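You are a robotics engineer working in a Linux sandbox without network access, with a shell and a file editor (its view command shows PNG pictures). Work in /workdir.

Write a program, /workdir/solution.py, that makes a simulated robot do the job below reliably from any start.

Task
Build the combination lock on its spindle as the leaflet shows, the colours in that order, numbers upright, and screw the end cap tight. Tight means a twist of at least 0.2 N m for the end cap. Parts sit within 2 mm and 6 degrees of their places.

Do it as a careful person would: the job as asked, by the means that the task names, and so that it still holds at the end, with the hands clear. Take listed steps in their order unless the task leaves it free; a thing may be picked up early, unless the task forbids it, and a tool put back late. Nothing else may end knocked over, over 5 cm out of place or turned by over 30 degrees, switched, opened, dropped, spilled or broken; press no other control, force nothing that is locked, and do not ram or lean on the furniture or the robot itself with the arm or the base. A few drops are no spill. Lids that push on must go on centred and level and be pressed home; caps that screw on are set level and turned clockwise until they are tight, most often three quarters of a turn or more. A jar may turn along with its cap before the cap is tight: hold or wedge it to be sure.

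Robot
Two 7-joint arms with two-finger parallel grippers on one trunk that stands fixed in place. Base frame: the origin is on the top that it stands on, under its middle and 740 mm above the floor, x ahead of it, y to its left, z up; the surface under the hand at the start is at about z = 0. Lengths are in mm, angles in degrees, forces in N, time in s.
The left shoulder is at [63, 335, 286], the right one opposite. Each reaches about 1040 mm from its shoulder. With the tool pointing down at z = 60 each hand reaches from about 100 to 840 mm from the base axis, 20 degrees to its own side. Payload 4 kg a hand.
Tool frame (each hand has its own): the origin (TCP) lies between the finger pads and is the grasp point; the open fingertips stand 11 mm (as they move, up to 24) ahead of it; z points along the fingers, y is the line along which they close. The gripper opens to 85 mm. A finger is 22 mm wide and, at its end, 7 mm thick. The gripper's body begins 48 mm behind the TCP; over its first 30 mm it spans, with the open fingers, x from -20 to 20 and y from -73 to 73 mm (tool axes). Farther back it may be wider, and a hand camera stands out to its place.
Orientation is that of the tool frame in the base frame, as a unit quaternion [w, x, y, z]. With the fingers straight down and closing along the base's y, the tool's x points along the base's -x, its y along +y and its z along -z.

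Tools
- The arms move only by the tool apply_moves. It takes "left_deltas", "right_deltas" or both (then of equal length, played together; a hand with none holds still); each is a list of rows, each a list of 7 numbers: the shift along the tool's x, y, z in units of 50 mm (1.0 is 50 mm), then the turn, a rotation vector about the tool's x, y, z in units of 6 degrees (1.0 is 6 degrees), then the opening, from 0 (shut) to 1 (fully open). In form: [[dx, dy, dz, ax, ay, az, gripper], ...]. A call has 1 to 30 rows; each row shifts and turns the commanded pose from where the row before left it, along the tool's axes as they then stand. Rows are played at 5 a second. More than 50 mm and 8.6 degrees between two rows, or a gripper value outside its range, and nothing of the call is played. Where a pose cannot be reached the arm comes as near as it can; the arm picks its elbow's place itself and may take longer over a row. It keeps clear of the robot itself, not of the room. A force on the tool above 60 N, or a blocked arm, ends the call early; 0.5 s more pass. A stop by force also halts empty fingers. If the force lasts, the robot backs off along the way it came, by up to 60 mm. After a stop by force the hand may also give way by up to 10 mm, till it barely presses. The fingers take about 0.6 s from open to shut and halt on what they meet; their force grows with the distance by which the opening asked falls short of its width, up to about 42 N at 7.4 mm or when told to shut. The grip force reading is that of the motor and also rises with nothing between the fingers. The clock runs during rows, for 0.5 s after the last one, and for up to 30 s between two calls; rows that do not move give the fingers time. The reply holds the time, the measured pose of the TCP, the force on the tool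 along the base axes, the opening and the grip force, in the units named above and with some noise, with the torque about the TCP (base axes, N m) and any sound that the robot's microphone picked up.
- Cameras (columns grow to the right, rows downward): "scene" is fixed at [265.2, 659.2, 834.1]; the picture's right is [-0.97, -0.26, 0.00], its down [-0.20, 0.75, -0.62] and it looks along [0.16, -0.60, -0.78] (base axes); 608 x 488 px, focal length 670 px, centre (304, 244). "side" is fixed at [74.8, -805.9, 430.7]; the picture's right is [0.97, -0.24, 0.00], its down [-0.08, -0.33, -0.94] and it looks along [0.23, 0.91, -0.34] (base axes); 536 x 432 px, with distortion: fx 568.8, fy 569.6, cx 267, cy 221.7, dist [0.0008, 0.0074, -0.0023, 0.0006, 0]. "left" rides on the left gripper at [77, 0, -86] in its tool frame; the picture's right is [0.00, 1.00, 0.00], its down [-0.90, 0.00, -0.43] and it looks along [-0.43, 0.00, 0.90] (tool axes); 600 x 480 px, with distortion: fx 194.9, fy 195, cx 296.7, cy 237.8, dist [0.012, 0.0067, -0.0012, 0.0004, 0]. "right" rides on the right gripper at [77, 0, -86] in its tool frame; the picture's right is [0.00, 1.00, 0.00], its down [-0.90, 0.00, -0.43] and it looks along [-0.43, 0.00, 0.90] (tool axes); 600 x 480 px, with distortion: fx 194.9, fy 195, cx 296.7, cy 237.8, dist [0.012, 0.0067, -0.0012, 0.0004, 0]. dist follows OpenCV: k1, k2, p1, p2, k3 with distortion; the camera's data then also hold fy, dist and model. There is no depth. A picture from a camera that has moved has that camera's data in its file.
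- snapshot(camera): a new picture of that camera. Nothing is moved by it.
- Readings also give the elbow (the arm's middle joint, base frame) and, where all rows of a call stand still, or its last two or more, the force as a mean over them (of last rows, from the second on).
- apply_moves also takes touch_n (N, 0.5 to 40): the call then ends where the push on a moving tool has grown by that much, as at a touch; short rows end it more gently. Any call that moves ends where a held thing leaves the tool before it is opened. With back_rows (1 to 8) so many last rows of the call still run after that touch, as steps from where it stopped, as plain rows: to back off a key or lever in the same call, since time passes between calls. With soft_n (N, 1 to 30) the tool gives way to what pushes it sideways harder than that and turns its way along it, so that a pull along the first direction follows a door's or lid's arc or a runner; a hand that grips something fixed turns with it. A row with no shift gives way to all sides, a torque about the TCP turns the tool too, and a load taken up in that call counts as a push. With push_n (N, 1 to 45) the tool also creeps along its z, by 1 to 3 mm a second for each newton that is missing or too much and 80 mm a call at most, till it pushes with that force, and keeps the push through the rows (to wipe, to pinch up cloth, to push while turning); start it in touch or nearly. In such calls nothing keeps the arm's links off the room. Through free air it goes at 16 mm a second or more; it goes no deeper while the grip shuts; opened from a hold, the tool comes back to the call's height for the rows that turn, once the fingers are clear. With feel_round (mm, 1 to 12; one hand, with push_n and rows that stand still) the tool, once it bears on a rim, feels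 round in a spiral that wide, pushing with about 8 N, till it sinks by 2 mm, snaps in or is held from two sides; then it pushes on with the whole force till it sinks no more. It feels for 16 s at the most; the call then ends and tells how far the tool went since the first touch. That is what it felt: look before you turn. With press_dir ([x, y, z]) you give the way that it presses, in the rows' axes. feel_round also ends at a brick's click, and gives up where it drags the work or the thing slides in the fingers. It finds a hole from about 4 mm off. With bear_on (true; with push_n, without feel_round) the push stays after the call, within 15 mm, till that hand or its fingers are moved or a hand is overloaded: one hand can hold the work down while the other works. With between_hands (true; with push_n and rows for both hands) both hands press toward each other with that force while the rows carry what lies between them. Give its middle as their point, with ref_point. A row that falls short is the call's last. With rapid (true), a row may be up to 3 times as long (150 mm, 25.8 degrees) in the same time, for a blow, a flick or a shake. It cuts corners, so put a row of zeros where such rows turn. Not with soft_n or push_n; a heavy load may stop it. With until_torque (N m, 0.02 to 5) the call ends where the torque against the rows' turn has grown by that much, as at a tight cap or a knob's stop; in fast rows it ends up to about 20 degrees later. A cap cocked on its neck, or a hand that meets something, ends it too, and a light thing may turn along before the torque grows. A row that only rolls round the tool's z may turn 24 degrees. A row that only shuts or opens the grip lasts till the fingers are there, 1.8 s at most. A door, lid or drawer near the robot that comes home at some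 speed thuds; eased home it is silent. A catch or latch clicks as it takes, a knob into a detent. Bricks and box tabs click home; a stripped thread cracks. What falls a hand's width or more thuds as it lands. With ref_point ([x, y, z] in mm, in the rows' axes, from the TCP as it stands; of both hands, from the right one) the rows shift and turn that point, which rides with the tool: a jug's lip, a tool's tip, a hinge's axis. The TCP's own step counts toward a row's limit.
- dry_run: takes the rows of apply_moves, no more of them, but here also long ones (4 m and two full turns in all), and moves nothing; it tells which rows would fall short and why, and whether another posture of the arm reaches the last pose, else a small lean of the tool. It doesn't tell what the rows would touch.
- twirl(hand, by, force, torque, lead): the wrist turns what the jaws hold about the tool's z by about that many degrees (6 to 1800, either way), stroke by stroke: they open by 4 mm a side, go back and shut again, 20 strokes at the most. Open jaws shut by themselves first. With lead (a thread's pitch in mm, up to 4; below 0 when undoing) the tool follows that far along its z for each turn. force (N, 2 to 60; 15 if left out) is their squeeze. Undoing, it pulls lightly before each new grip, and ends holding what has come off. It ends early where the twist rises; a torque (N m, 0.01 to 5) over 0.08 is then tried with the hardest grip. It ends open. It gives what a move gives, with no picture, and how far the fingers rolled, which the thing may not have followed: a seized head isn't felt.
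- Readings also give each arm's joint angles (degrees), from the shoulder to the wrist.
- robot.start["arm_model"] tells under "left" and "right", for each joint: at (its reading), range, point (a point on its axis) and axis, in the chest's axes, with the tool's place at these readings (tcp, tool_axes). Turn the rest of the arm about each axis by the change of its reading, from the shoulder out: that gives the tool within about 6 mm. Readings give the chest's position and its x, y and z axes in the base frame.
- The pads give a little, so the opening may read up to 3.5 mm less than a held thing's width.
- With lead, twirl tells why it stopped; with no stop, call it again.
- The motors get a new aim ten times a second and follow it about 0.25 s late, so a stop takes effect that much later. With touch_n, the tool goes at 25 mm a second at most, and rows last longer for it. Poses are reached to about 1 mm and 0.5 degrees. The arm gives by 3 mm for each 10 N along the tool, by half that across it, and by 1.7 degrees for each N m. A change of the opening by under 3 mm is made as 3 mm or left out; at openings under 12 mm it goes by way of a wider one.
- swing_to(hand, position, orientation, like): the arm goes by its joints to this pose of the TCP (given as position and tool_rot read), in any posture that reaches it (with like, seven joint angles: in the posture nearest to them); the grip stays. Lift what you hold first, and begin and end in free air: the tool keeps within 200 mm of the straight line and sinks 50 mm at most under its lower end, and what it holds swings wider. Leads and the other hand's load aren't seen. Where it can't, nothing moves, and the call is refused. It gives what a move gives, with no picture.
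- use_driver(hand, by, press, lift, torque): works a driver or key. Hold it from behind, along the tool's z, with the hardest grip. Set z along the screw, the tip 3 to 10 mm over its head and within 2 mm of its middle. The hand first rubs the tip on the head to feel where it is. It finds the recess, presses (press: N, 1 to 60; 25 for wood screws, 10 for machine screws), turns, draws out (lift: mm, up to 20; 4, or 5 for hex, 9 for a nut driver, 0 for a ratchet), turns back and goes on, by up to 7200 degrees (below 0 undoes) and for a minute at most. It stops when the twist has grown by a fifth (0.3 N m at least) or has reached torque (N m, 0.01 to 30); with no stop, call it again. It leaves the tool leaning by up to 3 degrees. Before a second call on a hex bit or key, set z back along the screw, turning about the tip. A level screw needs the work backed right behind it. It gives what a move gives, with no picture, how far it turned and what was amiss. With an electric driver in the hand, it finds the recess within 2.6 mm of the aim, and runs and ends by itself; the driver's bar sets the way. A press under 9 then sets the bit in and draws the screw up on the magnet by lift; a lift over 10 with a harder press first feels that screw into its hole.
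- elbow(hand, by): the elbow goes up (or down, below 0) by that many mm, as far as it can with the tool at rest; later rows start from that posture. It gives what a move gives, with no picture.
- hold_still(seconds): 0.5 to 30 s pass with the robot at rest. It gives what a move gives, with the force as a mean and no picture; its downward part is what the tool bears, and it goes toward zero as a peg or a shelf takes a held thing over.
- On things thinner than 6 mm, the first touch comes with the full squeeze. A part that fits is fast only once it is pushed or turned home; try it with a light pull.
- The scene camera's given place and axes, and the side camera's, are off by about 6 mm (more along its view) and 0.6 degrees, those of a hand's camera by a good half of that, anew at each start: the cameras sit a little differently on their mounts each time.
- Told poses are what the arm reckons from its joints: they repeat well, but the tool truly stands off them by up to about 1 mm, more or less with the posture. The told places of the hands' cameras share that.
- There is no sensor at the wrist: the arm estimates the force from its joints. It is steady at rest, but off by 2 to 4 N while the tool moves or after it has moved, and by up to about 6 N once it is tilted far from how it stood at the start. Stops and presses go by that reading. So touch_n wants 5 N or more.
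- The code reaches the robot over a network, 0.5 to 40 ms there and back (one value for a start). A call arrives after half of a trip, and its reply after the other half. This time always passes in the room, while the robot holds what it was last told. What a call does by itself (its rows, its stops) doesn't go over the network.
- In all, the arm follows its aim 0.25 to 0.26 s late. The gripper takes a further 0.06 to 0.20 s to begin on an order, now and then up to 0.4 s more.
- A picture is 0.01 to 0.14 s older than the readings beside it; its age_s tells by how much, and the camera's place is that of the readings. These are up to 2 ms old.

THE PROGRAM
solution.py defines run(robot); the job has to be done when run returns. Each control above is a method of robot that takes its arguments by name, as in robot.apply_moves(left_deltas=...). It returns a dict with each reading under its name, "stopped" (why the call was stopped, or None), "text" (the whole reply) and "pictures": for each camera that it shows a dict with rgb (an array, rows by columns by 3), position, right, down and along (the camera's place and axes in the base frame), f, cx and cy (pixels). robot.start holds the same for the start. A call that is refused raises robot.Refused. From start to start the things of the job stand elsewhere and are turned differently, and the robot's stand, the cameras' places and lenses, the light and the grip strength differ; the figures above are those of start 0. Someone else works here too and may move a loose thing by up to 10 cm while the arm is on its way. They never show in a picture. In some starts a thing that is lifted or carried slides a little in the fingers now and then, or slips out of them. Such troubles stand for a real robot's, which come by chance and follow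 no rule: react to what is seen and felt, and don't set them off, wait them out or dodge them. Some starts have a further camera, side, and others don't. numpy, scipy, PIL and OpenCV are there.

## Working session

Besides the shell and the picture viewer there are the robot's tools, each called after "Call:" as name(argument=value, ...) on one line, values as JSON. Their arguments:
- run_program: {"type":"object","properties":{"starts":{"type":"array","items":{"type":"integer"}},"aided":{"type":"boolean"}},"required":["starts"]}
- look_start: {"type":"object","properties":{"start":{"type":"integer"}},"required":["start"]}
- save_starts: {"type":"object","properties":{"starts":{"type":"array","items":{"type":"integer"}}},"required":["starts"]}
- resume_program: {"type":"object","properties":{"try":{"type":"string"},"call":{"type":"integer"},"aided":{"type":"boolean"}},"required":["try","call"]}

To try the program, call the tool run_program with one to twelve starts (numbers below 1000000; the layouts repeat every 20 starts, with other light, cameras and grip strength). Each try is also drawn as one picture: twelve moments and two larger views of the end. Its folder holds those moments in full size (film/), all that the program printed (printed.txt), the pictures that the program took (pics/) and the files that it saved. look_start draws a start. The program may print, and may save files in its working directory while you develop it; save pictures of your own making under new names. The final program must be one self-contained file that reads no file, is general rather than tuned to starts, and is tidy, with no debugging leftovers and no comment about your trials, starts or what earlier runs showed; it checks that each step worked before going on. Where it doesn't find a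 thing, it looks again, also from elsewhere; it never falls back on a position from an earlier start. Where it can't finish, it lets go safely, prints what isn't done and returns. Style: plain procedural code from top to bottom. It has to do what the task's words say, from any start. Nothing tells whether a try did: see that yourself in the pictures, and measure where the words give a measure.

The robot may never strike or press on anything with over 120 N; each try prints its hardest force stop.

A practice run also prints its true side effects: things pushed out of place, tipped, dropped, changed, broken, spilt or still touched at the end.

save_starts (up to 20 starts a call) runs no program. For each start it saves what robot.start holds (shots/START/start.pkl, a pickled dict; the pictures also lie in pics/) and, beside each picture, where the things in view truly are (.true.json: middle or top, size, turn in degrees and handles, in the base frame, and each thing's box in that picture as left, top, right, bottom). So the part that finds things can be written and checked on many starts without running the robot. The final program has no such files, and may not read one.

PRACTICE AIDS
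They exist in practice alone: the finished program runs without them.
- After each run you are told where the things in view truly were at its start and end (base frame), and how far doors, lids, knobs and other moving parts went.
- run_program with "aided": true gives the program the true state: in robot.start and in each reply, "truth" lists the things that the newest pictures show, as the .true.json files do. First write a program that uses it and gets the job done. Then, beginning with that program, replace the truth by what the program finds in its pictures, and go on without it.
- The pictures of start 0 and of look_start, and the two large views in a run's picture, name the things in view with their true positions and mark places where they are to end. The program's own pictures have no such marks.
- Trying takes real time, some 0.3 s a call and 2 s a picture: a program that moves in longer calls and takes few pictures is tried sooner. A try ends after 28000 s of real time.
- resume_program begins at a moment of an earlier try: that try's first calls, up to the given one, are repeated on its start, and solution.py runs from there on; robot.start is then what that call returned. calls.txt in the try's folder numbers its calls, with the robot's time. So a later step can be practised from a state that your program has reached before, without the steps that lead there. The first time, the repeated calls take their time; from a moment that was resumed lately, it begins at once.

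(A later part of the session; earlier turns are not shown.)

Call:
run_program(starts=[20,23,24,26,27,32], aided=true)

```text
start 20: the program ran to its end; ended at 946 s after 734 calls; force stops 0; side effects: none; picture: runs/018_start20/film.png
truly, at the start (base frame, mm): code hub middle [251.0, 265.0, 15.0], turned 52.0 degrees; blue number ring middle [308.0, -197.0, 15.0], turned -4.0 degrees; spacer ring middle [395.0, 260.0, 19.0], turned -90.0 degrees; code hub middle [333.0, -7.0, 15.0], turned 95.0 degrees; yellow number ring middle [313.0, -286.0, 15.0], turned 6.0 degrees; spacer ring middle [395.0, 192.0, 19.0], turned -90.0 degrees; code hub middle [334.0, 84.0, 15.0], turned -121.0 degrees; red number ring middle [201.0, 152.0, 12.0], turned -54.0 degrees; spacer ring middle [395.0, 124.0, 19.0], turned -90.0 degrees; code hub middle [308.0, 293.0, 15.0], turned 66.0 degrees; green number ring middle [196.0, 33.0, 11.0], turned -119.0 degrees; spacer ring middle [395.0, 56.0, 19.0], turned -90.0 degrees; code hub middle [346.0, 276.0, 15.0], turned -3.0 degrees; orange number ring middle [229.0, -122.0, 15.0], turned 150.0 degrees; reset collar middle [446.0, -56.0, 15.0], turned 132.0 degrees; end cap middle [420.0, -176.0, 19.0], turned 90.0 degrees
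truly, at the end (base frame, mm): code hub middle [285.0, 21.0, 96.0], turned 42.0 degrees; blue number ring middle [286.0, 21.0, 49.0], turned 34.0 degrees; spacer ring middle [285.0, 20.0, 104.0], turned -147.0 degrees; code hub middle [285.0, 21.0, 65.0], turned 102.0 degrees; yellow number ring middle [286.0, 21.0, 65.0], turned -8.0 degrees; spacer ring middle [285.0, 20.0, 73.0], turned -130.0 degrees; code hub middle [285.0, 20.0, 49.0], turned -147.0 degrees; red number ring middle [285.0, 21.0, 80.0], turned -84.0 degrees; spacer ring middle [285.0, 20.0, 57.0], turned -129.0 degrees; code hub middle [285.0, 20.0, 111.0], turned 9.0 degrees; green number ring middle [285.0, 20.0, 96.0], turned -145.0 degrees; spacer ring middle [285.0, 20.0, 88.0], turned -109.0 degrees; code hub middle [286.0, 20.0, 80.0], turned -43.0 degrees; orange number ring middle [285.0, 21.0, 111.0], turned 120.0 degrees; reset collar middle [285.0, 20.0, 123.0], turned -160.0 degrees; end cap middle [285.0, 21.0, 138.0], turned 105.0 degrees
sim 945.6 cpu 99 pics 104 calls 734

start 23: the program ran to its end; ended at 1827 s after 1248 calls; force stops 0; side effects: none; picture: runs/018_start23/film.png
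truly, at the start (base frame, mm): code hub middle [174.0, 186.0, 15.0], turned 75.0 degrees; blue number ring middle [175.0, 0.0, 15.0], turned -53.0 degrees; spacer ring middle [345.0, 210.0, 19.0], turned -90.0 degrees; code hub middle [285.0, -22.0, 15.0], turned 18.0 degrees; yellow number ring middle [310.0, -306.0, 15.0], turned -14.0 degrees; spacer ring middle [345.0, 142.0, 19.0], turned -90.0 degrees; code hub middle [169.0, 87.0, 15.0], turned 173.0 degrees; red number ring middle [380.0, -277.0, 15.0], turned 12.0 degrees; spacer ring middle [345.0, 74.0, 19.0], turned -90.0 degrees; code hub middle [240.0, 176.0, 15.0], turned -179.0 degrees; green number ring middle [149.0, -293.0, 11.0], turned -121.0 degrees; spacer ring middle [345.0, 6.0, 19.0], turned -90.0 degrees; code hub middle [231.0, 251.0, 15.0], turned 87.0 degrees; orange number ring middle [205.0, -217.0, 15.0], turned -90.0 degrees; reset collar middle [377.0, -51.0, 15.0], turned -16.0 degrees; end cap middle [326.0, -230.0, 19.0], turned 90.0 degrees
truly, at the end (base frame, mm): code hub middle [234.0, -29.0, 80.0], turned 106.0 degrees; blue number ring middle [234.0, -30.0, 49.0], turned -47.0 degrees; spacer ring middle [345.0, 210.0, 19.0], turned -90.0 degrees; code hub middle [235.0, -29.0, 49.0], turned 2.0 degrees; yellow number ring middle [234.0, -30.0, 64.0], turned -29.0 degrees; spacer ring middle [234.0, -29.0, 88.0], turned -134.0 degrees; code hub middle [234.0, -29.0, 65.0], turned 173.0 degrees; red number ring middle [233.0, -29.0, 80.0], turned 57.0 degrees; spacer ring middle [234.0, -29.0, 57.0], turned -134.0 degrees; code hub middle [234.0, -29.0, 96.0], turned -133.0 degrees; green number ring middle [149.0, -293.0, 11.0], turned -121.0 degrees; spacer ring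 middle [234.0, -30.0, 72.0], turned -166.0 degrees; code hub middle [231.0, 251.0, 15.0], turned 87.0 degrees; orange number ring middle [205.0, -217.0, 15.0], turned -90.0 degrees; reset collar middle [377.0, -51.0, 15.0], turned -16.0 degrees; end cap middle [326.0, -230.0, 19.0], turned 90.0 degrees
Not done: the green could not be found or picked up. Still to fit: green, spacer, hub, orange, collar, cap.
sim 1826.7 cpu 1058 pics 202 calls 1248

start 24: the program ran to its end; ended at 873 s after 681 calls; force stops 0; side effects: none; picture: runs/018_start24/film.png
truly, at the start (base frame, mm): code hub middle [172.0, -264.0, 15.0], turned 178.0 degrees; blue number ring middle [248.0, 45.0, 15.0], turned 64.0 degrees; spacer ring middle [345.0, 159.0, 19.0], turned -90.0 degrees; code hub middle [417.0, 198.0, 15.0], turned 162.0 degrees; yellow number ring middle [251.0, -346.0, 15.0], turned 77.0 degrees; spacer ring middle [345.0, 91.0, 19.0], turned -90.0 degrees; code hub middle [145.0, 18.0, 6.0], turned -33.0 degrees; red number ring middle [152.0, -118.0, 12.0], turned 70.0 degrees; spacer ring middle [345.0, 23.0, 19.0], turned -90.0 degrees; code hub middle [173.0, 195.0, 15.0], turned 107.0 degrees; green number ring middle [223.0, -222.0, 15.0], turned 134.0 degrees; spacer ring middle [345.0, -45.0, 19.0], turned -90.0 degrees; code hub middle [322.0, 218.0, 15.0], turned 80.0 degrees; orange number ring middle [357.0, -351.0, 15.0], turned -32.0 degrees; reset collar middle [404.0, -278.0, 15.0], turned 77.0 degrees; end cap middle [394.0, -168.0, 19.0], turned 51.0 degrees
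truly, at the end (base frame, mm): code hub middle [235.0, -79.0, 111.0], turned -176.0 degrees; blue number ring middle [235.0, -80.0, 49.0], turned 82.0 degrees; spacer ring middle [234.0, -80.0, 104.0], turned -146.0 degrees; code hub middle [235.0, -80.0, 49.0], turned 96.0 degrees; yellow number ring middle [235.0, -79.0, 65.0], turned 71.0 degrees; spacer ring middle [234.0, -80.0, 72.0], turned -147.0 degrees; code hub middle [235.0, -80.0, 96.0], turned -44.0 degrees; red number ring middle [235.0, -80.0, 80.0], turned 89.0 degrees; spacer ring middle [235.0, -80.0, 88.0], turned -151.0 degrees; code hub middle [235.0, -79.0, 65.0], turned 139.0 degrees; green number ring middle [234.0, -79.0, 96.0], turned 122.0 degrees; spacer ring middle [235.0, -80.0, 57.0], turned -60.0 degrees; code hub middle [235.0, -80.0, 80.0], turned 25.0 degrees; orange number ring middle [235.0, -79.0, 111.0], turned 11.0 degrees; reset collar middle [235.0, -79.0, 123.0], turned 118.0 degrees; end cap middle [235.0, -79.0, 138.0], turned 52.0 degrees
sim 872.7 cpu 78 pics 97 calls 681

start 26: the program ran to its end; ended at 1311 s after 1068 calls; force stops 0; side effects: none; picture: runs/018_start26/film.png
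truly, at the start (base frame, mm): code hub middle [197.0, 44.0, 6.0], turned 46.0 degrees; blue number ring middle [223.0, -95.0, 15.0], turned -42.0 degrees; spacer ring middle [395.0, 110.0, 19.0], turned -90.0 degrees; code hub middle [300.0, -66.0, 15.0], turned -96.0 degrees; yellow number ring middle [294.0, -255.0, 15.0], turned 1.0 degrees; spacer ring middle [395.0, 42.0, 19.0], turned -90.0 degrees; code hub middle [304.0, 205.0, 6.0], turned -75.0 degrees; red number ring middle [202.0, -226.0, 12.0], turned -177.0 degrees; spacer ring middle [395.0, -26.0, 19.0], turned -90.0 degrees; code hub middle [226.0, -152.0, 15.0], turned -90.0 degrees; green number ring middle [198.0, -379.0, 11.0], turned 2.0 degrees; spacer ring middle [395.0, -94.0, 19.0], turned -90.0 degrees; code hub middle [385.0, 169.0, 15.0], turned -63.0 degrees; orange number ring middle [228.0, -306.0, 15.0], turned 10.0 degrees; reset collar middle [345.0, -347.0, 15.0], turned -71.0 degrees; end cap middle [455.0, -11.0, 19.0], turned 156.0 degrees
truly, at the end (base frame, mm): code hub middle [286.0, -130.0, 65.0], turned 17.0 degrees; blue number ring middle [286.0, -131.0, 49.0], turned -42.0 degrees; spacer ring middle [285.0, -130.0, 57.0], turned -165.0 degrees; code hub middle [285.0, -130.0, 96.0], turned -172.0 degrees; yellow number ring middle [286.0, -130.0, 65.0], turned 11.0 degrees; spacer ring middle [285.0, -130.0, 104.0], turned -147.0 degrees; code hub middle [286.0, -130.0, 80.0], turned -38.0 degrees; red number ring middle [285.0, -131.0, 80.0], turned -156.0 degrees; spacer ring middle [286.0, -130.0, 88.0], turned -55.0 degrees; code hub middle [285.0, -130.0, 111.0], turned -91.0 degrees; green number ring middle [286.0, -130.0, 96.0], turned 50.0 degrees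; spacer ring middle [286.0, -131.0, 73.0], turned -52.0 degrees; code hub middle [285.0, -130.0, 49.0], turned -148.0 degrees; orange number ring middle [285.0, -129.0, 111.0], turned 18.0 degrees; reset collar middle [286.0, -130.0, 123.0], turned -34.0 degrees; end cap middle [285.0, -129.0, 138.0], turned 136.0 degrees
sim 1310.7 cpu 134 pics 121 calls 1068

start 27: the program ran to its end; ended at 1064 s after 824 calls; force stops 0; side effects: none; picture: runs/018_start27/film.png
truly, at the start (base frame, mm): code hub middle [350.0, 101.0, 15.0], turned 124.0 degrees; blue number ring middle [233.0, -348.0, 15.0], turned 114.0 degrees; spacer ring middle [395.0, 109.0, 19.0], turned -90.0 degrees; code hub middle [199.0, 106.0, 11.0], turned 90.0 degrees; yellow number ring middle [212.0, -121.0, 15.0], turned 24.0 degrees; spacer ring middle [395.0, 41.0, 19.0], turned -90.0 degrees; code hub middle [387.0, 194.0, 6.0], turned -131.0 degrees; red number ring middle [232.0, -271.0, 15.0], turned -49.0 degrees; spacer ring middle [395.0, -27.0, 19.0], turned -90.0 degrees; code hub middle [239.0, 39.0, 15.0], turned 103.0 degrees; green number ring middle [379.0, -405.0, 15.0], turned -25.0 degrees; spacer ring middle [395.0, -95.0, 19.0], turned -90.0 degrees; code hub middle [437.0, 96.0, 15.0], turned 100.0 degrees; orange number ring middle [225.0, -408.0, 15.0], turned 1.0 degrees; reset collar middle [368.0, -152.0, 15.0], turned -54.0 degrees; end cap middle [453.0, -243.0, 19.0], turned 108.0 degrees
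truly, at the end (base frame, mm): code hub middle [285.0, -129.0, 65.0], turned 80.0 degrees; blue number ring middle [284.0, -130.0, 49.0], turned 135.0 degrees; spacer ring middle [285.0, -131.0, 57.0], turned -132.0 degrees; code hub middle [285.0, -130.0, 111.0], turned 140.0 degrees; yellow number ring middle [285.0, -129.0, 65.0], turned 16.0 degrees; spacer ring middle [285.0, -130.0, 88.0], turned -167.0 degrees; code hub middle [285.0, -130.0, 96.0], turned 131.0 degrees; red number ring middle [285.0, -131.0, 80.0], turned -49.0 degrees; spacer ring middle [285.0, -131.0, 104.0], turned -54.0 degrees; code hub middle [285.0, -130.0, 49.0], turned 114.0 degrees; green number ring middle [285.0, -129.0, 96.0], turned 26.0 degrees; spacer ring middle [285.0, -130.0, 73.0], turned -51.0 degrees; code hub middle [285.0, -130.0, 80.0], turned 33.0 degrees; orange number ring middle [286.0, -129.0, 111.0], turned 50.0 degrees; reset collar middle [286.0, -130.0, 123.0], turned -33.0 degrees; end cap middle [285.0, -129.0, 138.0], turned 122.0 degrees
sim 1063.5 cpu 116 pics 111 calls 824

start 32: the program ran to its end; ended at 1162 s after 909 calls; force stops 0; side effects: none; picture: runs/018_start32/film.png
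truly, at the start (base frame, mm): code hub middle [121.0, 120.0, 6.0], turned -95.0 degrees; blue number ring middle [410.0, -207.0, 15.0], turned 27.0 degrees; spacer ring middle [395.0, 260.0, 19.0], turned -90.0 degrees; code hub middle [231.0, -10.0, 15.0], turned 34.0 degrees; yellow number ring middle [299.0, -235.0, 15.0], turned -113.0 degrees; spacer ring middle [395.0, 192.0, 19.0], turned -90.0 degrees; code hub middle [217.0, 180.0, 15.0], turned 176.0 degrees; red number ring middle [230.0, 55.0, 15.0], turned -178.0 degrees; spacer ring middle [395.0, 124.0, 19.0], turned -90.0 degrees; code hub middle [243.0, 271.0, 15.0], turned -109.0 degrees; green number ring middle [311.0, 185.0, 15.0], turned -16.0 degrees; spacer ring middle [395.0, 56.0, 19.0], turned -90.0 degrees; code hub middle [274.0, 322.0, 15.0], turned 167.0 degrees; orange number ring middle [201.0, -141.0, 12.0], turned 83.0 degrees; reset collar middle [455.0, 111.0, 15.0], turned -83.0 degrees; end cap middle [342.0, -127.0, 19.0], turned -79.0 degrees
truly, at the end (base frame, mm): code hub middle [286.0, 20.0, 49.0], turned -58.0 degrees; blue number ring middle [285.0, 21.0, 49.0], turned 79.0 degrees; spacer ring middle [285.0, 20.0, 104.0], turned -146.0 degrees; code hub middle [286.0, 20.0, 111.0], turned 46.0 degrees; yellow number ring middle [284.0, 19.0, 64.0], turned -126.0 degrees; spacer ring middle [285.0, 20.0, 73.0], turned -130.0 degrees; code hub middle [285.0, 20.0, 65.0], turned -177.0 degrees; red number ring middle [285.0, 20.0, 80.0], turned 179.0 degrees; spacer ring middle [285.0, 20.0, 57.0], turned -129.0 degrees; code hub middle [285.0, 20.0, 80.0], turned -120.0 degrees; green number ring middle [286.0, 20.0, 96.0], turned -39.0 degrees; spacer ring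 middle [285.0, 20.0, 88.0], turned -147.0 degrees; code hub middle [285.0, 20.0, 96.0], turned 180.0 degrees; orange number ring middle [285.0, 21.0, 111.0], turned 120.0 degrees; reset collar middle [285.0, 20.0, 123.0], turned -138.0 degrees; end cap middle [285.0, 20.0, 138.0], turned -72.0 degrees
sim 1161.5 cpu 148 pics 117 calls 909
```

```bash
cd /workdir; ls; cat lg.sh; ./lg.sh runs/018_start23 | tail -80
```

```text
T.pkl
__pycache__
an1.py
an10.py
an11.py
an12.py
an13.py
an14.py
an15.py
an16.py
an17.py
an18.py
an19.py
an2.py
an20.py
an21.py
an22.py
an23.py
an24.py
an25.py
an26.py
an27.py
an28.py
an29.py
an3.py
an30.py
an31.py
an32.py
an33.py
an34.py
an35.py
an36.py
an37.py
an38.py
an39.py
an4.py
an40.py
an41.py
an42.py
an43.py
an44.py
an45.py
an5.py
an6.py
an7.py
an8.py
an9.py
avg.pkl
build.py
crops.py
data.py
dev.py
digits.txt
ed.py
lg.sh
lib.py
m1.py
m2.py
mont.py
mounts.pkl
mounts_ref.pkl
o0
o1
part_motion.py
pics
runs
shots
show.py
sim.py
solution.py
src
src_014
start0
t_collect.py
t_flip.py
t_main.py
t_walls.py
tab.py
v
vw.py
walls.pkl
#!/bin/bash
# short view of a run's log: only the unusual lines
for d in "$@"; do echo "##### $d"; grep -E '!!|dry|TRUTH|survey|set_down|= False|= None|Traceback|Error|rolled' $d/log.txt | grep -v 'screw_cap = None' | sed -E 's/the force on the tool changed by as much as was asked[^|]*/touch /; s/stopped in row [0-9]+ \((left|right) hand\): //; s/apply_moves //' | cut -c1-${W:-170}; done
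##### runs/018_start23
   0.0 survey (call 0)
   6.6 !! call 1 swing_to left:  | [429.8 560.5 349.9] F [0.7, -0.8, 1.6] open 85.2 
 168.1 is_upside_down  right <blue [175.    1.5  15. ] tilt 0 s 0.67> ([171.59   4.91  38.32], h-45/l33) = False
 192.7   !! call 144 right: touch | [232.4 -28.1  83.6] F [1.4, -0.9, 2.1] open 36.8 
 346.5 is_upside_down  left <yellow [ 309.8 -304.9   15.8] tilt 0 s 0.64> ([ 311.   -300.22   39.05], h-105/l33) = False
 492.1 is_upside_down  right <red [ 378.1 -275.9   15.6] tilt 0 s 0.73> ([ 379.33 -280.57   38.89], h105/l33) = False
 622.8   !! call 517 right: touch | [238.  -30.8 155.5] F [1.6, 1.2, 0.4] open 22.0 
 644.8 examine  right <green [ 150.8 -291.6    8.9] tilt 21 s 0.78> ([ 158.5  -290.17   29.06], h11/l-40) = False
 644.8 survey (call 538)
 682.6 survey (call 578)
 812.9 plan_grasp  <green [ 236.3 -403.8   18.4] tilt 89 s 0.31> (left) = None
 812.9 survey (call 642)
 856.2 survey (call 685)
 921.9 survey (call 724)
1035.5 dry: right hand would fall short: row 5, 6, 7, 8 (row 5: joint 4 at its end (1 is at the shoulder); short by 24.0 mm and 9.0 degrees; another posture of the arm re
1035.5 travel  right [ 198.53 -348.4    45.33] h-80/l50 = False
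1040.5 !! call 778 swing_to right:  | [ 198.2 -348.3  350.1] F [1.1, 1.3, 2.2] open 50.4 
1040.5 dry: right hand would fall short: row 9 (row 9: joint 4, 7 at its end (1 is at the shoulder); short by 72.0 mm and 23.0 degrees; another posture of the arm reaches
1040.5 travel  right [ 198.53 -348.4    45.33] h-80/l50 = False
1045.0 plan_grasp  <green [ 232.2 -404.3   15.5] tilt 93 s 0.33> (right) = None
1045.0 survey (call 784)
1084.5 survey (call 822)
1149.0 survey (call 859)
1215.8 survey (call 896)
1279.8 survey (call 933)
1385.8 dry: right hand would fall short: row 3, 4, 5 (row 3: joint 4 at its end (1 is at the shoulder); short by 32.0 mm and 9.0 degrees; another posture of the arm reach
1385.8 travel  right [ 195.11 -349.36   46.01] h-80/l50 = False
1390.1 !! call 984 swing_to right:  | [ 195.2 -349.5  349.6] F [0.0, 1.2, 2.2] open 50.4 
1390.1 dry: right hand would fall short: row 8, 9 (row 8: joint 4 at its end (1 is at the shoulder); short by 30.0 mm and 7.0 degrees; another posture of the arm reaches 
1390.1 travel  right [ 195.11 -349.36   46.01] h-80/l50 = False
1399.6 dry: right hand would fall short: row 5, 6, 7, 8 (row 5: joint 4 at its end (1 is at the shoulder); short by 28.0 mm and 11.0 degrees; another posture of the arm r
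1399.6 travel  right [ 195.11 -349.36   46.01] h-80/l50 = False
1404.9 !! call 995 swing_to right:  | [ 194.8 -349.1  349.5] F [0.9, 1.1, 2.6] open 50.4 
1404.9 dry: right hand would fall short: row 8, 9 (row 8: joint 4 at its end (1 is at the shoulder); short by 30.0 mm and 7.0 degrees; another posture of the arm reaches 
1404.9 travel  right [ 195.11 -349.36   46.01] h-80/l50 = False
1409.7 examine  right <green [ 174.6 -405.9   17.9] tilt 87 s 0.46> ([ 177.04 -387.16   34.41], h-97/l60) = False
1409.7 survey (call 1001)
1488.4 examine  left <green [ 242.  -394.7   17.4] tilt 61 s 0.52> ([ 242.14 -386.05   36.21], h-91/l32) = False
1488.4 survey (call 1050)
1528.7 survey (call 1091)
1592.0 survey (call 1128)
1660.3 survey (call 1166)
1724.7 survey (call 1203)
```

```bash
cd /workdir; wc -l src/*; cat src/p1_head.py src/p2_motion.py
```

```text
  123 src/p1_head.py
  268 src/p2_motion.py
  195 src/p3_vision.py
  321 src/p4_find.py
  114 src/p5_look.py
  247 src/p6_work.py
  201 src/p7_build.py
 1469 total
"""Builds the combination lock on its spindle in the leaflet's order and screws the end cap tight."""

import itertools

import cv2
import numpy as np
from scipy.spatial.transform import Rotation

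UP = np.array([0.0, 0.0, 1.0])
HANDS = ("left", "right")
SIDE = {"left": 1.0, "right": -1.0}
FULL_OPENING = 85.0
CAMERA_IN_TOOL = np.array([77.0, 0.0, -86.0])
# Edges of an open finger pad that its camera sees, with y counted from the pad's face.
PAD_EDGES = np.array([[[7, 0, 11.4], [-7, 0, 11.4]], [[-10.6, 0, 6], [-10.6, 0, -22]],
                      [[11, 1.6, 7], [11, 1.6, -23]], [[11, 6.75, -2], [11, 6.75, -23]],
                      [[11, 2.2, -25.8], [11, 6.2, -25.8]], [[11, 0, 8.4], [11, 6, 8.4]]])

# Outer radius, bore radius and height of the kit's parts, in mm.
SHAPES = {"hub": (11.0, 7.0, 12.0), "ring": (18.5, 11.75, 12.0), "spacer": (16.5, 7.2, 3.0),
          "collar": (18.5, 7.2, 11.0), "cap": (16.5, 0.0, 19.0)}
# The parts' corners are rounded: outer radius, bore radius, foot and top of the tubes that their outlines match.
OUTLINES = {"hub": (10.6, 7.25, -5.9, 5.9), "ring": (18.9, 11.75, -5.0, 5.0), "spacer": (16.7, 7.4, -1.2, 1.2),
            "collar": (18.5, 7.2, -4.8, 4.8), "cap": (16.5, 0.0, -9.5, 5.0)}
# Hues of the number rings and the board's tint, in the terms of shades().
HUES = {"red": 31.0, "orange": 58.0, "yellow": 83.0, "green": 165.0, "blue": 240.0}
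WOOD_TINT = np.array([0.0, 0.13, 0.27])
# The numbers that run round a ring.
DIGITS = """
..++++..  ...+++..  ...+++..  ...+++..  ....+++.  ..+++++.  ..++++..  .++++++.  ..++++..  ..++++..
.+####+.  ..+###..  ..+####+  .+#####+  ...+###+  .+###++.  .+####+.  ++#####+  .+####+.  .+####+.
.+##+##+  .+####..  .+##+##+  .+##+##+  ..+####+  .+##+...  +##++++.  .++++##+  .##++##+  .##++##+
.+#+.+#+  ..++#+..  ..+..+#+  .+++.+#+  ..++###+  .+##++..  +#+.....  ....##+.  .##..+#+  .##+.+#+
.+#+.+++  ...+##..  .....+#+  ....+#++  .++++##+  .+###++.  +##+++..  ...+##..  .+#++#+.  .+#+.+#+
.+#+.+++  ...+##..  ....+##+  ...+##++  +++.+##+  .+++++++  +#+++#+.  ..+##+..  ..####+.  .+##+##+
.+#+.+++  ...+##..  ...+##+.  ....+##+  +#+++##+  ....++++  +#+..#+.  ..+##+..  .+#+++#+  ..+####+
.+#+.+++  ...+##..  ..+##+..  .+++.+#+  ++++###+  ..++++++  +#+..#+.  ..##+...  +#+..+#+  ...+++#+
.+####++  ..++##+.  .+##++++  .+##++++  .+++###+  .+####+.  .+#+##+.  .+##+...  +##+++#+  .+#++#++
..+###+.  .++###++  .++####+  .+####++  ....+##+  .+###+..  .+###+..  .+##+...  .+####+.  .+####+.
...+++..  ........  ..++++++  ...+++..  .....++.  ...++...  ...++...  ..++....  ..++++..  ..++++..
"""
BOARD_TOP = 9.0
SPACER_STAND = 8.0
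SEAT_Z, SHOULDER_Z, TIP_Z = 43.0, 126.0, 138.5
SHAFT_RADIUS, TIP_RADIUS, CROWN_RADIUS = 6.5, 5.15, 15.3
# The lock's body, its nest and its shackle: corners from the spindle along the board's axes, and top.
LOCK_BOXES = (((-23, -35), (23, 35), SEAT_Z), ((-32, -30), (32, 30), 19.0), ((-14, -63), (14, 44), 29.0))
LEAFLET_GAP, LEAFLET_LEAN = 42.0, 35.0
# Near views: the tool's leans, where the thing may lie in the tool's axes, and the slant wanted of the line of sight.
VIEW_STYLES = {"above": ((-40, -25, 5, 20, 33, 50), ((12, -30, 58), (12, 30, 58)), 24.0),
               "stack": ((5, 20, 33, 50), ((12, -115, 58), (12, 115, 58)), 40.0),
               "wall": ((-25, -10, 5), ((45, -120, 32), (45, 120, 32)), 60.0)}
WORK_LEAN = 33.0
SET_DOWN_LEANS = (-32.0, 50.0)
THREAD_PITCH, TIGHT_TORQUE = 1.5, 0.32
PARK_Z = 350.0


class Unfinished(Exception):
    """The job cannot be carried on."""


# ---------------------------------------------------------------- geometry

def unit(v):
    return v / (np.linalg.norm(v, axis=-1, keepdims=True) + 1e-12)


def rotation(vector_deg):
    return Rotation.from_rotvec(vector_deg, degrees=True).as_matrix()


def turn_between(axes_a, axes_b):
    """Rotation vector in degrees, in the axes of a, that takes a to b."""
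    return Rotation.from_matrix(axes_a.T @ axes_b).as_rotvec(degrees=True)


def angle_between(a, b):
    return np.degrees(np.arccos(np.clip(unit(a) @ unit(b), -1, 1)))


def apart(a, b):
    """Level distance between points."""
    return np.linalg.norm(np.asarray(a)[..., :2] - np.asarray(b)[..., :2], axis=-1)


def level_way(heading):
    return np.array([np.cos(np.radians(heading)), np.sin(np.radians(heading)), 0.0])


def around(radius, count=6):
    return [radius * level_way(360.0 * i / count) for i in range(count)]


def tool_axes(heading, lean):
    """Tool axes with the camera towards `heading` and the fingers leaning that way."""
    out = level_way(heading)
    s, c = np.sin(np.radians(lean)), np.cos(np.radians(lean))
    return np.column_stack([c * out + s * UP, np.cross(out, UP), s * out - c * UP])


def upright_frame(axis):
    """The least turn that takes the vertical to this axis."""
    return rotation(unit(np.cross(UP, axis) + [1e-9, 0, 0]) * angle_between(UP, axis))


def heading_of(axes):
    return np.degrees(np.arctan2(axes[0, 1], -axes[1, 1]))


def wrap(degrees):
    return (degrees + 180.0) % 360.0 - 180.0


def kind_of(name):
    return "ring" if name in HUES else name


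def fingertip(opening):
    """How far the fingertips stand ahead of the TCP at this opening."""
    return np.interp(opening, [0, 22, 37, 50, 68, 85], [24.0, 24.2, 23.0, 21.0, 16.8, 11.0])


# ---------------------------------------------------------------- room for the hand

def hand_boxes(opening):
    """Boxes round the fingertips, fingers, gripper, camera and wrist: x, y and z spans in the tool frame."""
    gap, tip, half = opening / 2, fingertip(opening), max(opening / 2 + 32, 45)
    return np.array([[(-11, 11), (gap, gap + 8), (tip - 18, tip)], [(-11, 11), (-gap - 8, -gap), (tip - 18, tip)],
                     [(-14, 14), (gap, gap + 22), (tip - 45, tip - 18)],
                     [(-14, 14), (-gap - 22, -gap), (tip - 45, tip - 18)],
                     [(-20, 20), (-half, half), (-80, -40)], [(-56, 97), (-25, 25), (-124, -86)],
                     [(-36, 36), (-38, 38), (-170, -80)], [(35, 78), (-50, 50), (-170, -130)],
                     [(-48, 48), (-48, 48), (-330, -170)]])


def hand_points(opening):
    """Points that fill the hand's boxes, closest together at the fingertips."""
    points = []
    for box, spacing in zip(hand_boxes(opening), (6, 6, 14, 14, 21, 26, 30, 34, 34)):
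        points += itertools.product(*(np.linspace(low, high, int(np.ceil((high - low) / spacing)) + 1) for low, high in box))
    return np.array(points)


def on_board(job, points):
    """Signed distance from the board's edge, positive inside."""
    board = job["board"]
    local = (np.asarray(points)[..., :2] - board["middle"]) @ board["axes"]
    return np.min(board["half"] - np.abs(local), axis=-1)


def ground(job, points, margin=0.0):
    return np.where(on_board(job, points) > -margin, BOARD_TOP, 0.0)


def top_of(part):
    outer, _, height = SHAPES[part["kind"]]
    upright = abs(part["axis"][2])
    return part["centre"][2] + upright * height / 2 + np.sqrt(max(0.0, 1 - upright ** 2)) * outer


def terrain(job, points, without=None):
    """Height that the hand has to stay above at each point, with a margin round the things.

    The leaflet leans behind the board, and other things may stand beyond the board's ends. For taking
    a part, `without` leaves that part out, and the spindle too, which room_to_spindle() judges more finely."""
    if "board" not in job:
        return np.zeros(points.shape[:-1])
    board = job["board"]
    local = (points[..., :2] - board["middle"]) @ board["axes"]
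    behind, beyond = local[..., 0] - board["half"][0], np.abs(local[..., 1]) - board["half"][1]
    height = np.maximum(np.minimum(1.7 * (behind - 28), 290), np.minimum(2.5 * (beyond - 48), 90))
    if without is not None:
        height = np.where(apart(points, without["centre"]) < 45, 0.0, height)
    height = np.maximum(height, ground(job, points, 2.0))
    for part in job["parts"]:
        if part is not without:
            near = apart(points, part["centre"]) < SHAPES[part["kind"]][0] + 4
            height = np.maximum(height, near * top_of(part))
    for column in (np.zeros(2), *(arm["shoulder"] for arm in job["arm"].values())):
        height = np.where(apart(points, column) < 61, 420.0, height)
    if "tip" in job:
        local = (points - job["tip"])[..., :2] @ board["axes"]
        for low, high, top in LOCK_BOXES:
            height = np.maximum(height, top * np.all((local > low) & (local < high), axis=-1))
        if without is None:
            height = np.maximum(height, (apart(points, job["tip"]) < 34) * (TIP_Z + 9))
    return height


def clearance(job, position, axes, points, without=None):
    points = position + points @ axes.T
    return np.min(points[:, 2] - terrain(job, points, without))


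def room_to_spindle(job, position, axes, opening):
    """Distance from the hand to the spindle and the parts on it."""
    levels = np.arange(SEAT_Z, TIP_Z + 4, 5.0)
    points = ((np.append(job["tip"][:2], 0.0) + levels[:, None] * UP - position) @ axes)[:, None]
    boxes = hand_boxes(opening)
    distances = np.linalg.norm(np.maximum(np.maximum(boxes[..., 0] - points, points - boxes[..., 1]), 0), axis=-1)
    return np.min(distances.min(axis=1) - np.where(levels < job["stack top"], SHAPES["ring"][0], SHAFT_RADIUS))


# ---------------------------------------------------------------- arms

def other(hand):
    return HANDS[hand == "left"]


def measured(job, hand):
    w, x, y, z = job["reading"][hand + "_tool_rot"]
    return np.array(job["reading"][hand + "_position"], float), Rotation.from_quat([x, y, z, w]).as_matrix()


def describe_arm(start, hand):
    model = start["arm_model"][hand]
    points = np.array(model["point"], float) + start["chest position"]
    tcp = np.array(model["tcp"], float) + start["chest position"]
    return {"shoulder": np.append(points[0, :2], points[1, 2]),
            "upper": np.linalg.norm(points[3] - points[1]),
            "fore": np.linalg.norm(points[5] - points[3]),
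            "hand": np.linalg.norm(tcp - points[5])}


def posture(arm, position, axes):
    """Bearing, shoulder stoop, elbow bend, forearm twist, wrist flex and roll, with the elbow up."""
    reach = position - arm["hand"] * axes[:, 2] - arm["shoulder"]
    cosine = (reach @ reach - arm["upper"] ** 2 - arm["fore"] ** 2) / (2 * arm["upper"] * arm["fore"])
    bend = np.arccos(np.clip(cosine, -1, 1))
    dip = np.degrees(np.arctan2(arm["upper"] * np.sin(bend), arm["fore"] + arm["upper"] * np.cos(bend)))
    side = unit(np.cross(UP, reach))
    forearm = rotation(side * dip) @ unit(reach)
    return (np.degrees(np.arctan2(reach[1], reach[0])), angle_between(reach, UP) + dip - np.degrees(bend),
            np.degrees(bend), angle_between(side, np.cross(forearm, axes[:, 2])),
            angle_between(forearm, axes[:, 2]), np.degrees(np.arctan2(forearm @ axes[:, 1], forearm @ axes[:, 0])))


def leeway(job, hand, position, axes):
    """Degrees left before a joint nears its end, the arm a singular posture or the hand a column."""
    _, stoop, bend, twist, flex, roll = posture(job["arm"][hand], position, axes)
    wrist = position - job["arm"][hand]["hand"] * axes[:, 2]
    column = apart(wrist, job["arm"][other(hand)]["shoulder"]) - 190
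    return min(stoop, 143 - bend, bend - 20, 110 - twist, flex - 12, 113 - flex, 163 - abs(roll), column / 3)


def rows_through(pose, waypoints, grip, step, turn):
    position, axes = pose
    rows = []
    for goal, goal_axes in waypoints:
        spin = turn_between(axes, goal_axes)
        count = int(max(1, np.ceil(np.linalg.norm(goal - position) / step), np.ceil(np.linalg.norm(spin) / turn)))
        for i in range(count):
            way = (axes @ rotation(spin * i / count)).T @ (goal - position) / count
            rows.append([*map(float, way / 50), *map(float, spin / count / 6), grip])
        position, axes = goal, goal_axes
    return rows


def follow(job, hand, waypoints, step=35.0, **options):
    """Move through the waypoints. Returns whether the hand got to the last one."""
    rows = rows_through(measured(job, hand), waypoints, job["grip"][hand], step, 8.0)
    for first in range(0, len(rows), 30):
        job["reading"] = job["robot"].apply_moves(**{hand + "_deltas": rows[first:first + 30]}, **options)
        if job["reading"]["stopped"]:
            return False
    position, axes = measured(job, hand)
    return (np.linalg.norm(position - waypoints[-1][0]) < 5
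            and np.linalg.norm(turn_between(axes, waypoints[-1][1])) < 2.5)


def shift(job, hand, offset, **options):
    position, axes = measured(job, hand)
    return follow(job, hand, [(position + offset, axes)], **options)


def settle(job, hand, position, axes, within=0.3):
    """Take out what is left between the pose that is read and the one that is wanted."""
    for _ in range(3):
        here, here_axes = measured(job, hand)
        if np.linalg.norm(here - position) < within and np.linalg.norm(turn_between(here_axes, axes)) < within:
            break
        follow(job, hand, [(position, axes)], step=10.0)


def set_opening(job, hand, opening):
    job["grip"][hand] = float(np.clip(opening / FULL_OPENING, 0, 1))
    job["reading"] = job["robot"].apply_moves(**{hand + "_deltas": [[0, 0, 0, 0, 0, 0, job["grip"][hand]]]})
    return job["reading"][hand + "_opening"]


def arc(job, hand, start, end, ease):
    """Poses from start to end that roll the wrist the way round that stays within its range.

    With `ease` the middle of the way is taken more upright and farther from the shoulder."""
    shoulder = job["arm"][hand]["shoulder"]
    middles = [np.degrees(np.arctan2(*(position - shoulder)[1::-1])) for position, _ in (start, end)]
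    middles[0] -= SIDE[hand] * job["reading"][hand + "_joint angles"][6] / 2
    headings = [middle + wrap(heading_of(axes) - middle) for middle, (_, axes) in zip(middles, (start, end))]
    leans = [turn_between(tool_axes(heading, 0), axes) for heading, (_, axes) in zip(headings, (start, end))]
    count = int(np.ceil(max(np.linalg.norm(end[0] - start[0]) / 33, abs(headings[1] - headings[0]) / 7,
                            np.linalg.norm(leans[1] - leans[0]) / 7, 1)))
    poses = []
    for t in np.arange(1, count + 1) / count:
        bulge = ease * np.sin(np.pi * t)
        lean = ((1 - t) * leans[0] + t * leans[1]) * (1 - bulge)
        position = (1 - t) * start[0] + t * end[0]
        position = position + bulge * unit((position - shoulder) * [1, 1, 0]) * max(0.0, 300 - apart(position, shoulder))
        poses.append((position, tool_axes((1 - t) * headings[0] + t * headings[1], 0) @ rotation(lean)))
    return poses


def routes_to(job, hand, position, axes, ease):
    """Two ways that rise as far as needed, cross over and come down on the pose: one level and one sloping."""
    here, here_axes = measured(job, hand)
    start, end = (here * [1, 1, 0], here_axes), (position * [1, 1, 0], axes)
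    crossing = [start] + arc(job, hand, start, end, ease)
    points = hand_points(job["reading"][hand + "_opening"])
    clear = max(22.0 - clearance(job, *pose, points) for pose in crossing)
    first, last = max(here[2], clear), max(position[2], clear)
    return [[(point + UP * level, point_axes) for (point, point_axes), level in zip(crossing, levels)] + [(position, axes)]
            for levels in ([max(first, last)] * len(crossing), np.linspace(first, last, len(crossing)))]


def raise_elbow(job, hand):
    """Bring the elbow back up if it has drifted aside, unless the upper arm stands nearly upright."""
    if abs(job["reading"][hand + "_joint angles"][2]) > 20 and posture(job["arm"][hand], *measured(job, hand))[1] > 6:
        job["reading"] = job["robot"].elbow(hand=hand, by=300)


def falls_short(job, hand, waypoints):
    rows = rows_through(measured(job, hand), waypoints, job["grip"][hand], 900.0, 90.0)
    return any("fall short" in key for key in job["robot"].dry_run(**{hand + "_deltas": rows}))


def travel(job, hand, position, axes):
    """Take the hand to a pose over whatever stands in the way. Returns whether it got there."""
    routes = [route for ease in (0.0, 0.5, 1.0) for route in routes_to(job, hand, position, axes, ease)]
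    route = min(routes, key=lambda poses: sum(max(0.0, 12 - leeway(job, hand, *pose)) ** 2 for pose in poses)
                + poses[0][0][2])
    for first in range(0, len(route), 9):
        leg = route[first:first + 9]
        if falls_short(job, hand, leg) or not follow(job, hand, leg):
            return False
        raise_elbow(job, hand)
    return True


def swing(job, hand, position, axes):
    """Rise high, straighten the tool and go by the joints to above a pose, in the posture with the elbow up."""
    here, here_axes = measured(job, hand)
    if here[2] < PARK_Z - 30:
        follow(job, hand, [(here + UP * 30, here_axes), (np.append(here[:2], PARK_Z), tool_axes(heading_of(here_axes), 0))])
    if measured(job, hand)[0][2] < PARK_Z - 60:
        return False
    position = np.append(position[:2], max(position[2], PARK_Z))
    bearing, stoop, bend, _, flex, roll = posture(job["arm"][hand], position, axes)
    like = [-SIDE[hand] * bearing, stoop, 0.0, bend, 0.0, flex, -SIDE[hand] * roll]
    x, y, z, w = Rotation.from_matrix(axes).as_quat()
    try:
        job["reading"] = job["robot"].swing_to(hand=hand, position=position.tolist(), like=[*map(float, like)],
                                               orientation=[*map(float, (w, x, y, z))])
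    except job["robot"].Refused:
        return False
    return not job["reading"]["stopped"]


def go(job, hand, position, axes):
    """Travel to a pose; where the arm's posture bars the way, change it first. A stop ends the attempt."""
    job["reading"] = dict(job["reading"], stopped=None)
    return travel(job, hand, position, axes) or (
        not job["reading"]["stopped"] and swing(job, hand, position, tool_axes(heading_of(axes), 0))
        and travel(job, hand, position, axes))


def park(job, hand):
    """Put the hand out of the other one's way, high up on its own side, with the elbow up."""
    position, axes = np.array([430.0, 560.0 * SIDE[hand], PARK_Z]), tool_axes(0, 0)
    if apart(measured(job, hand)[0], position) > 10:
        if abs(job["reading"][hand + "_joint angles"][2]) < 45 or not swing(job, hand, position, axes):
            go(job, hand, position, axes)


def begin(robot):
    job = {"robot": robot, "reading": robot.start, "parts": [], "refuted": [], "failed": [], "sweeps": 0, "grey": {},
           "mount": {hand: np.zeros(6) for hand in HANDS}, "mount score": {}, "stack top": SEAT_Z, "top kind": None}
    job["arm"] = {hand: describe_arm(robot.start, hand) for hand in HANDS}
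    job["grip"] = {hand: float(min(1.0, robot.start[hand + "_opening"] / FULL_OPENING)) for hand in HANDS}
    return job
```

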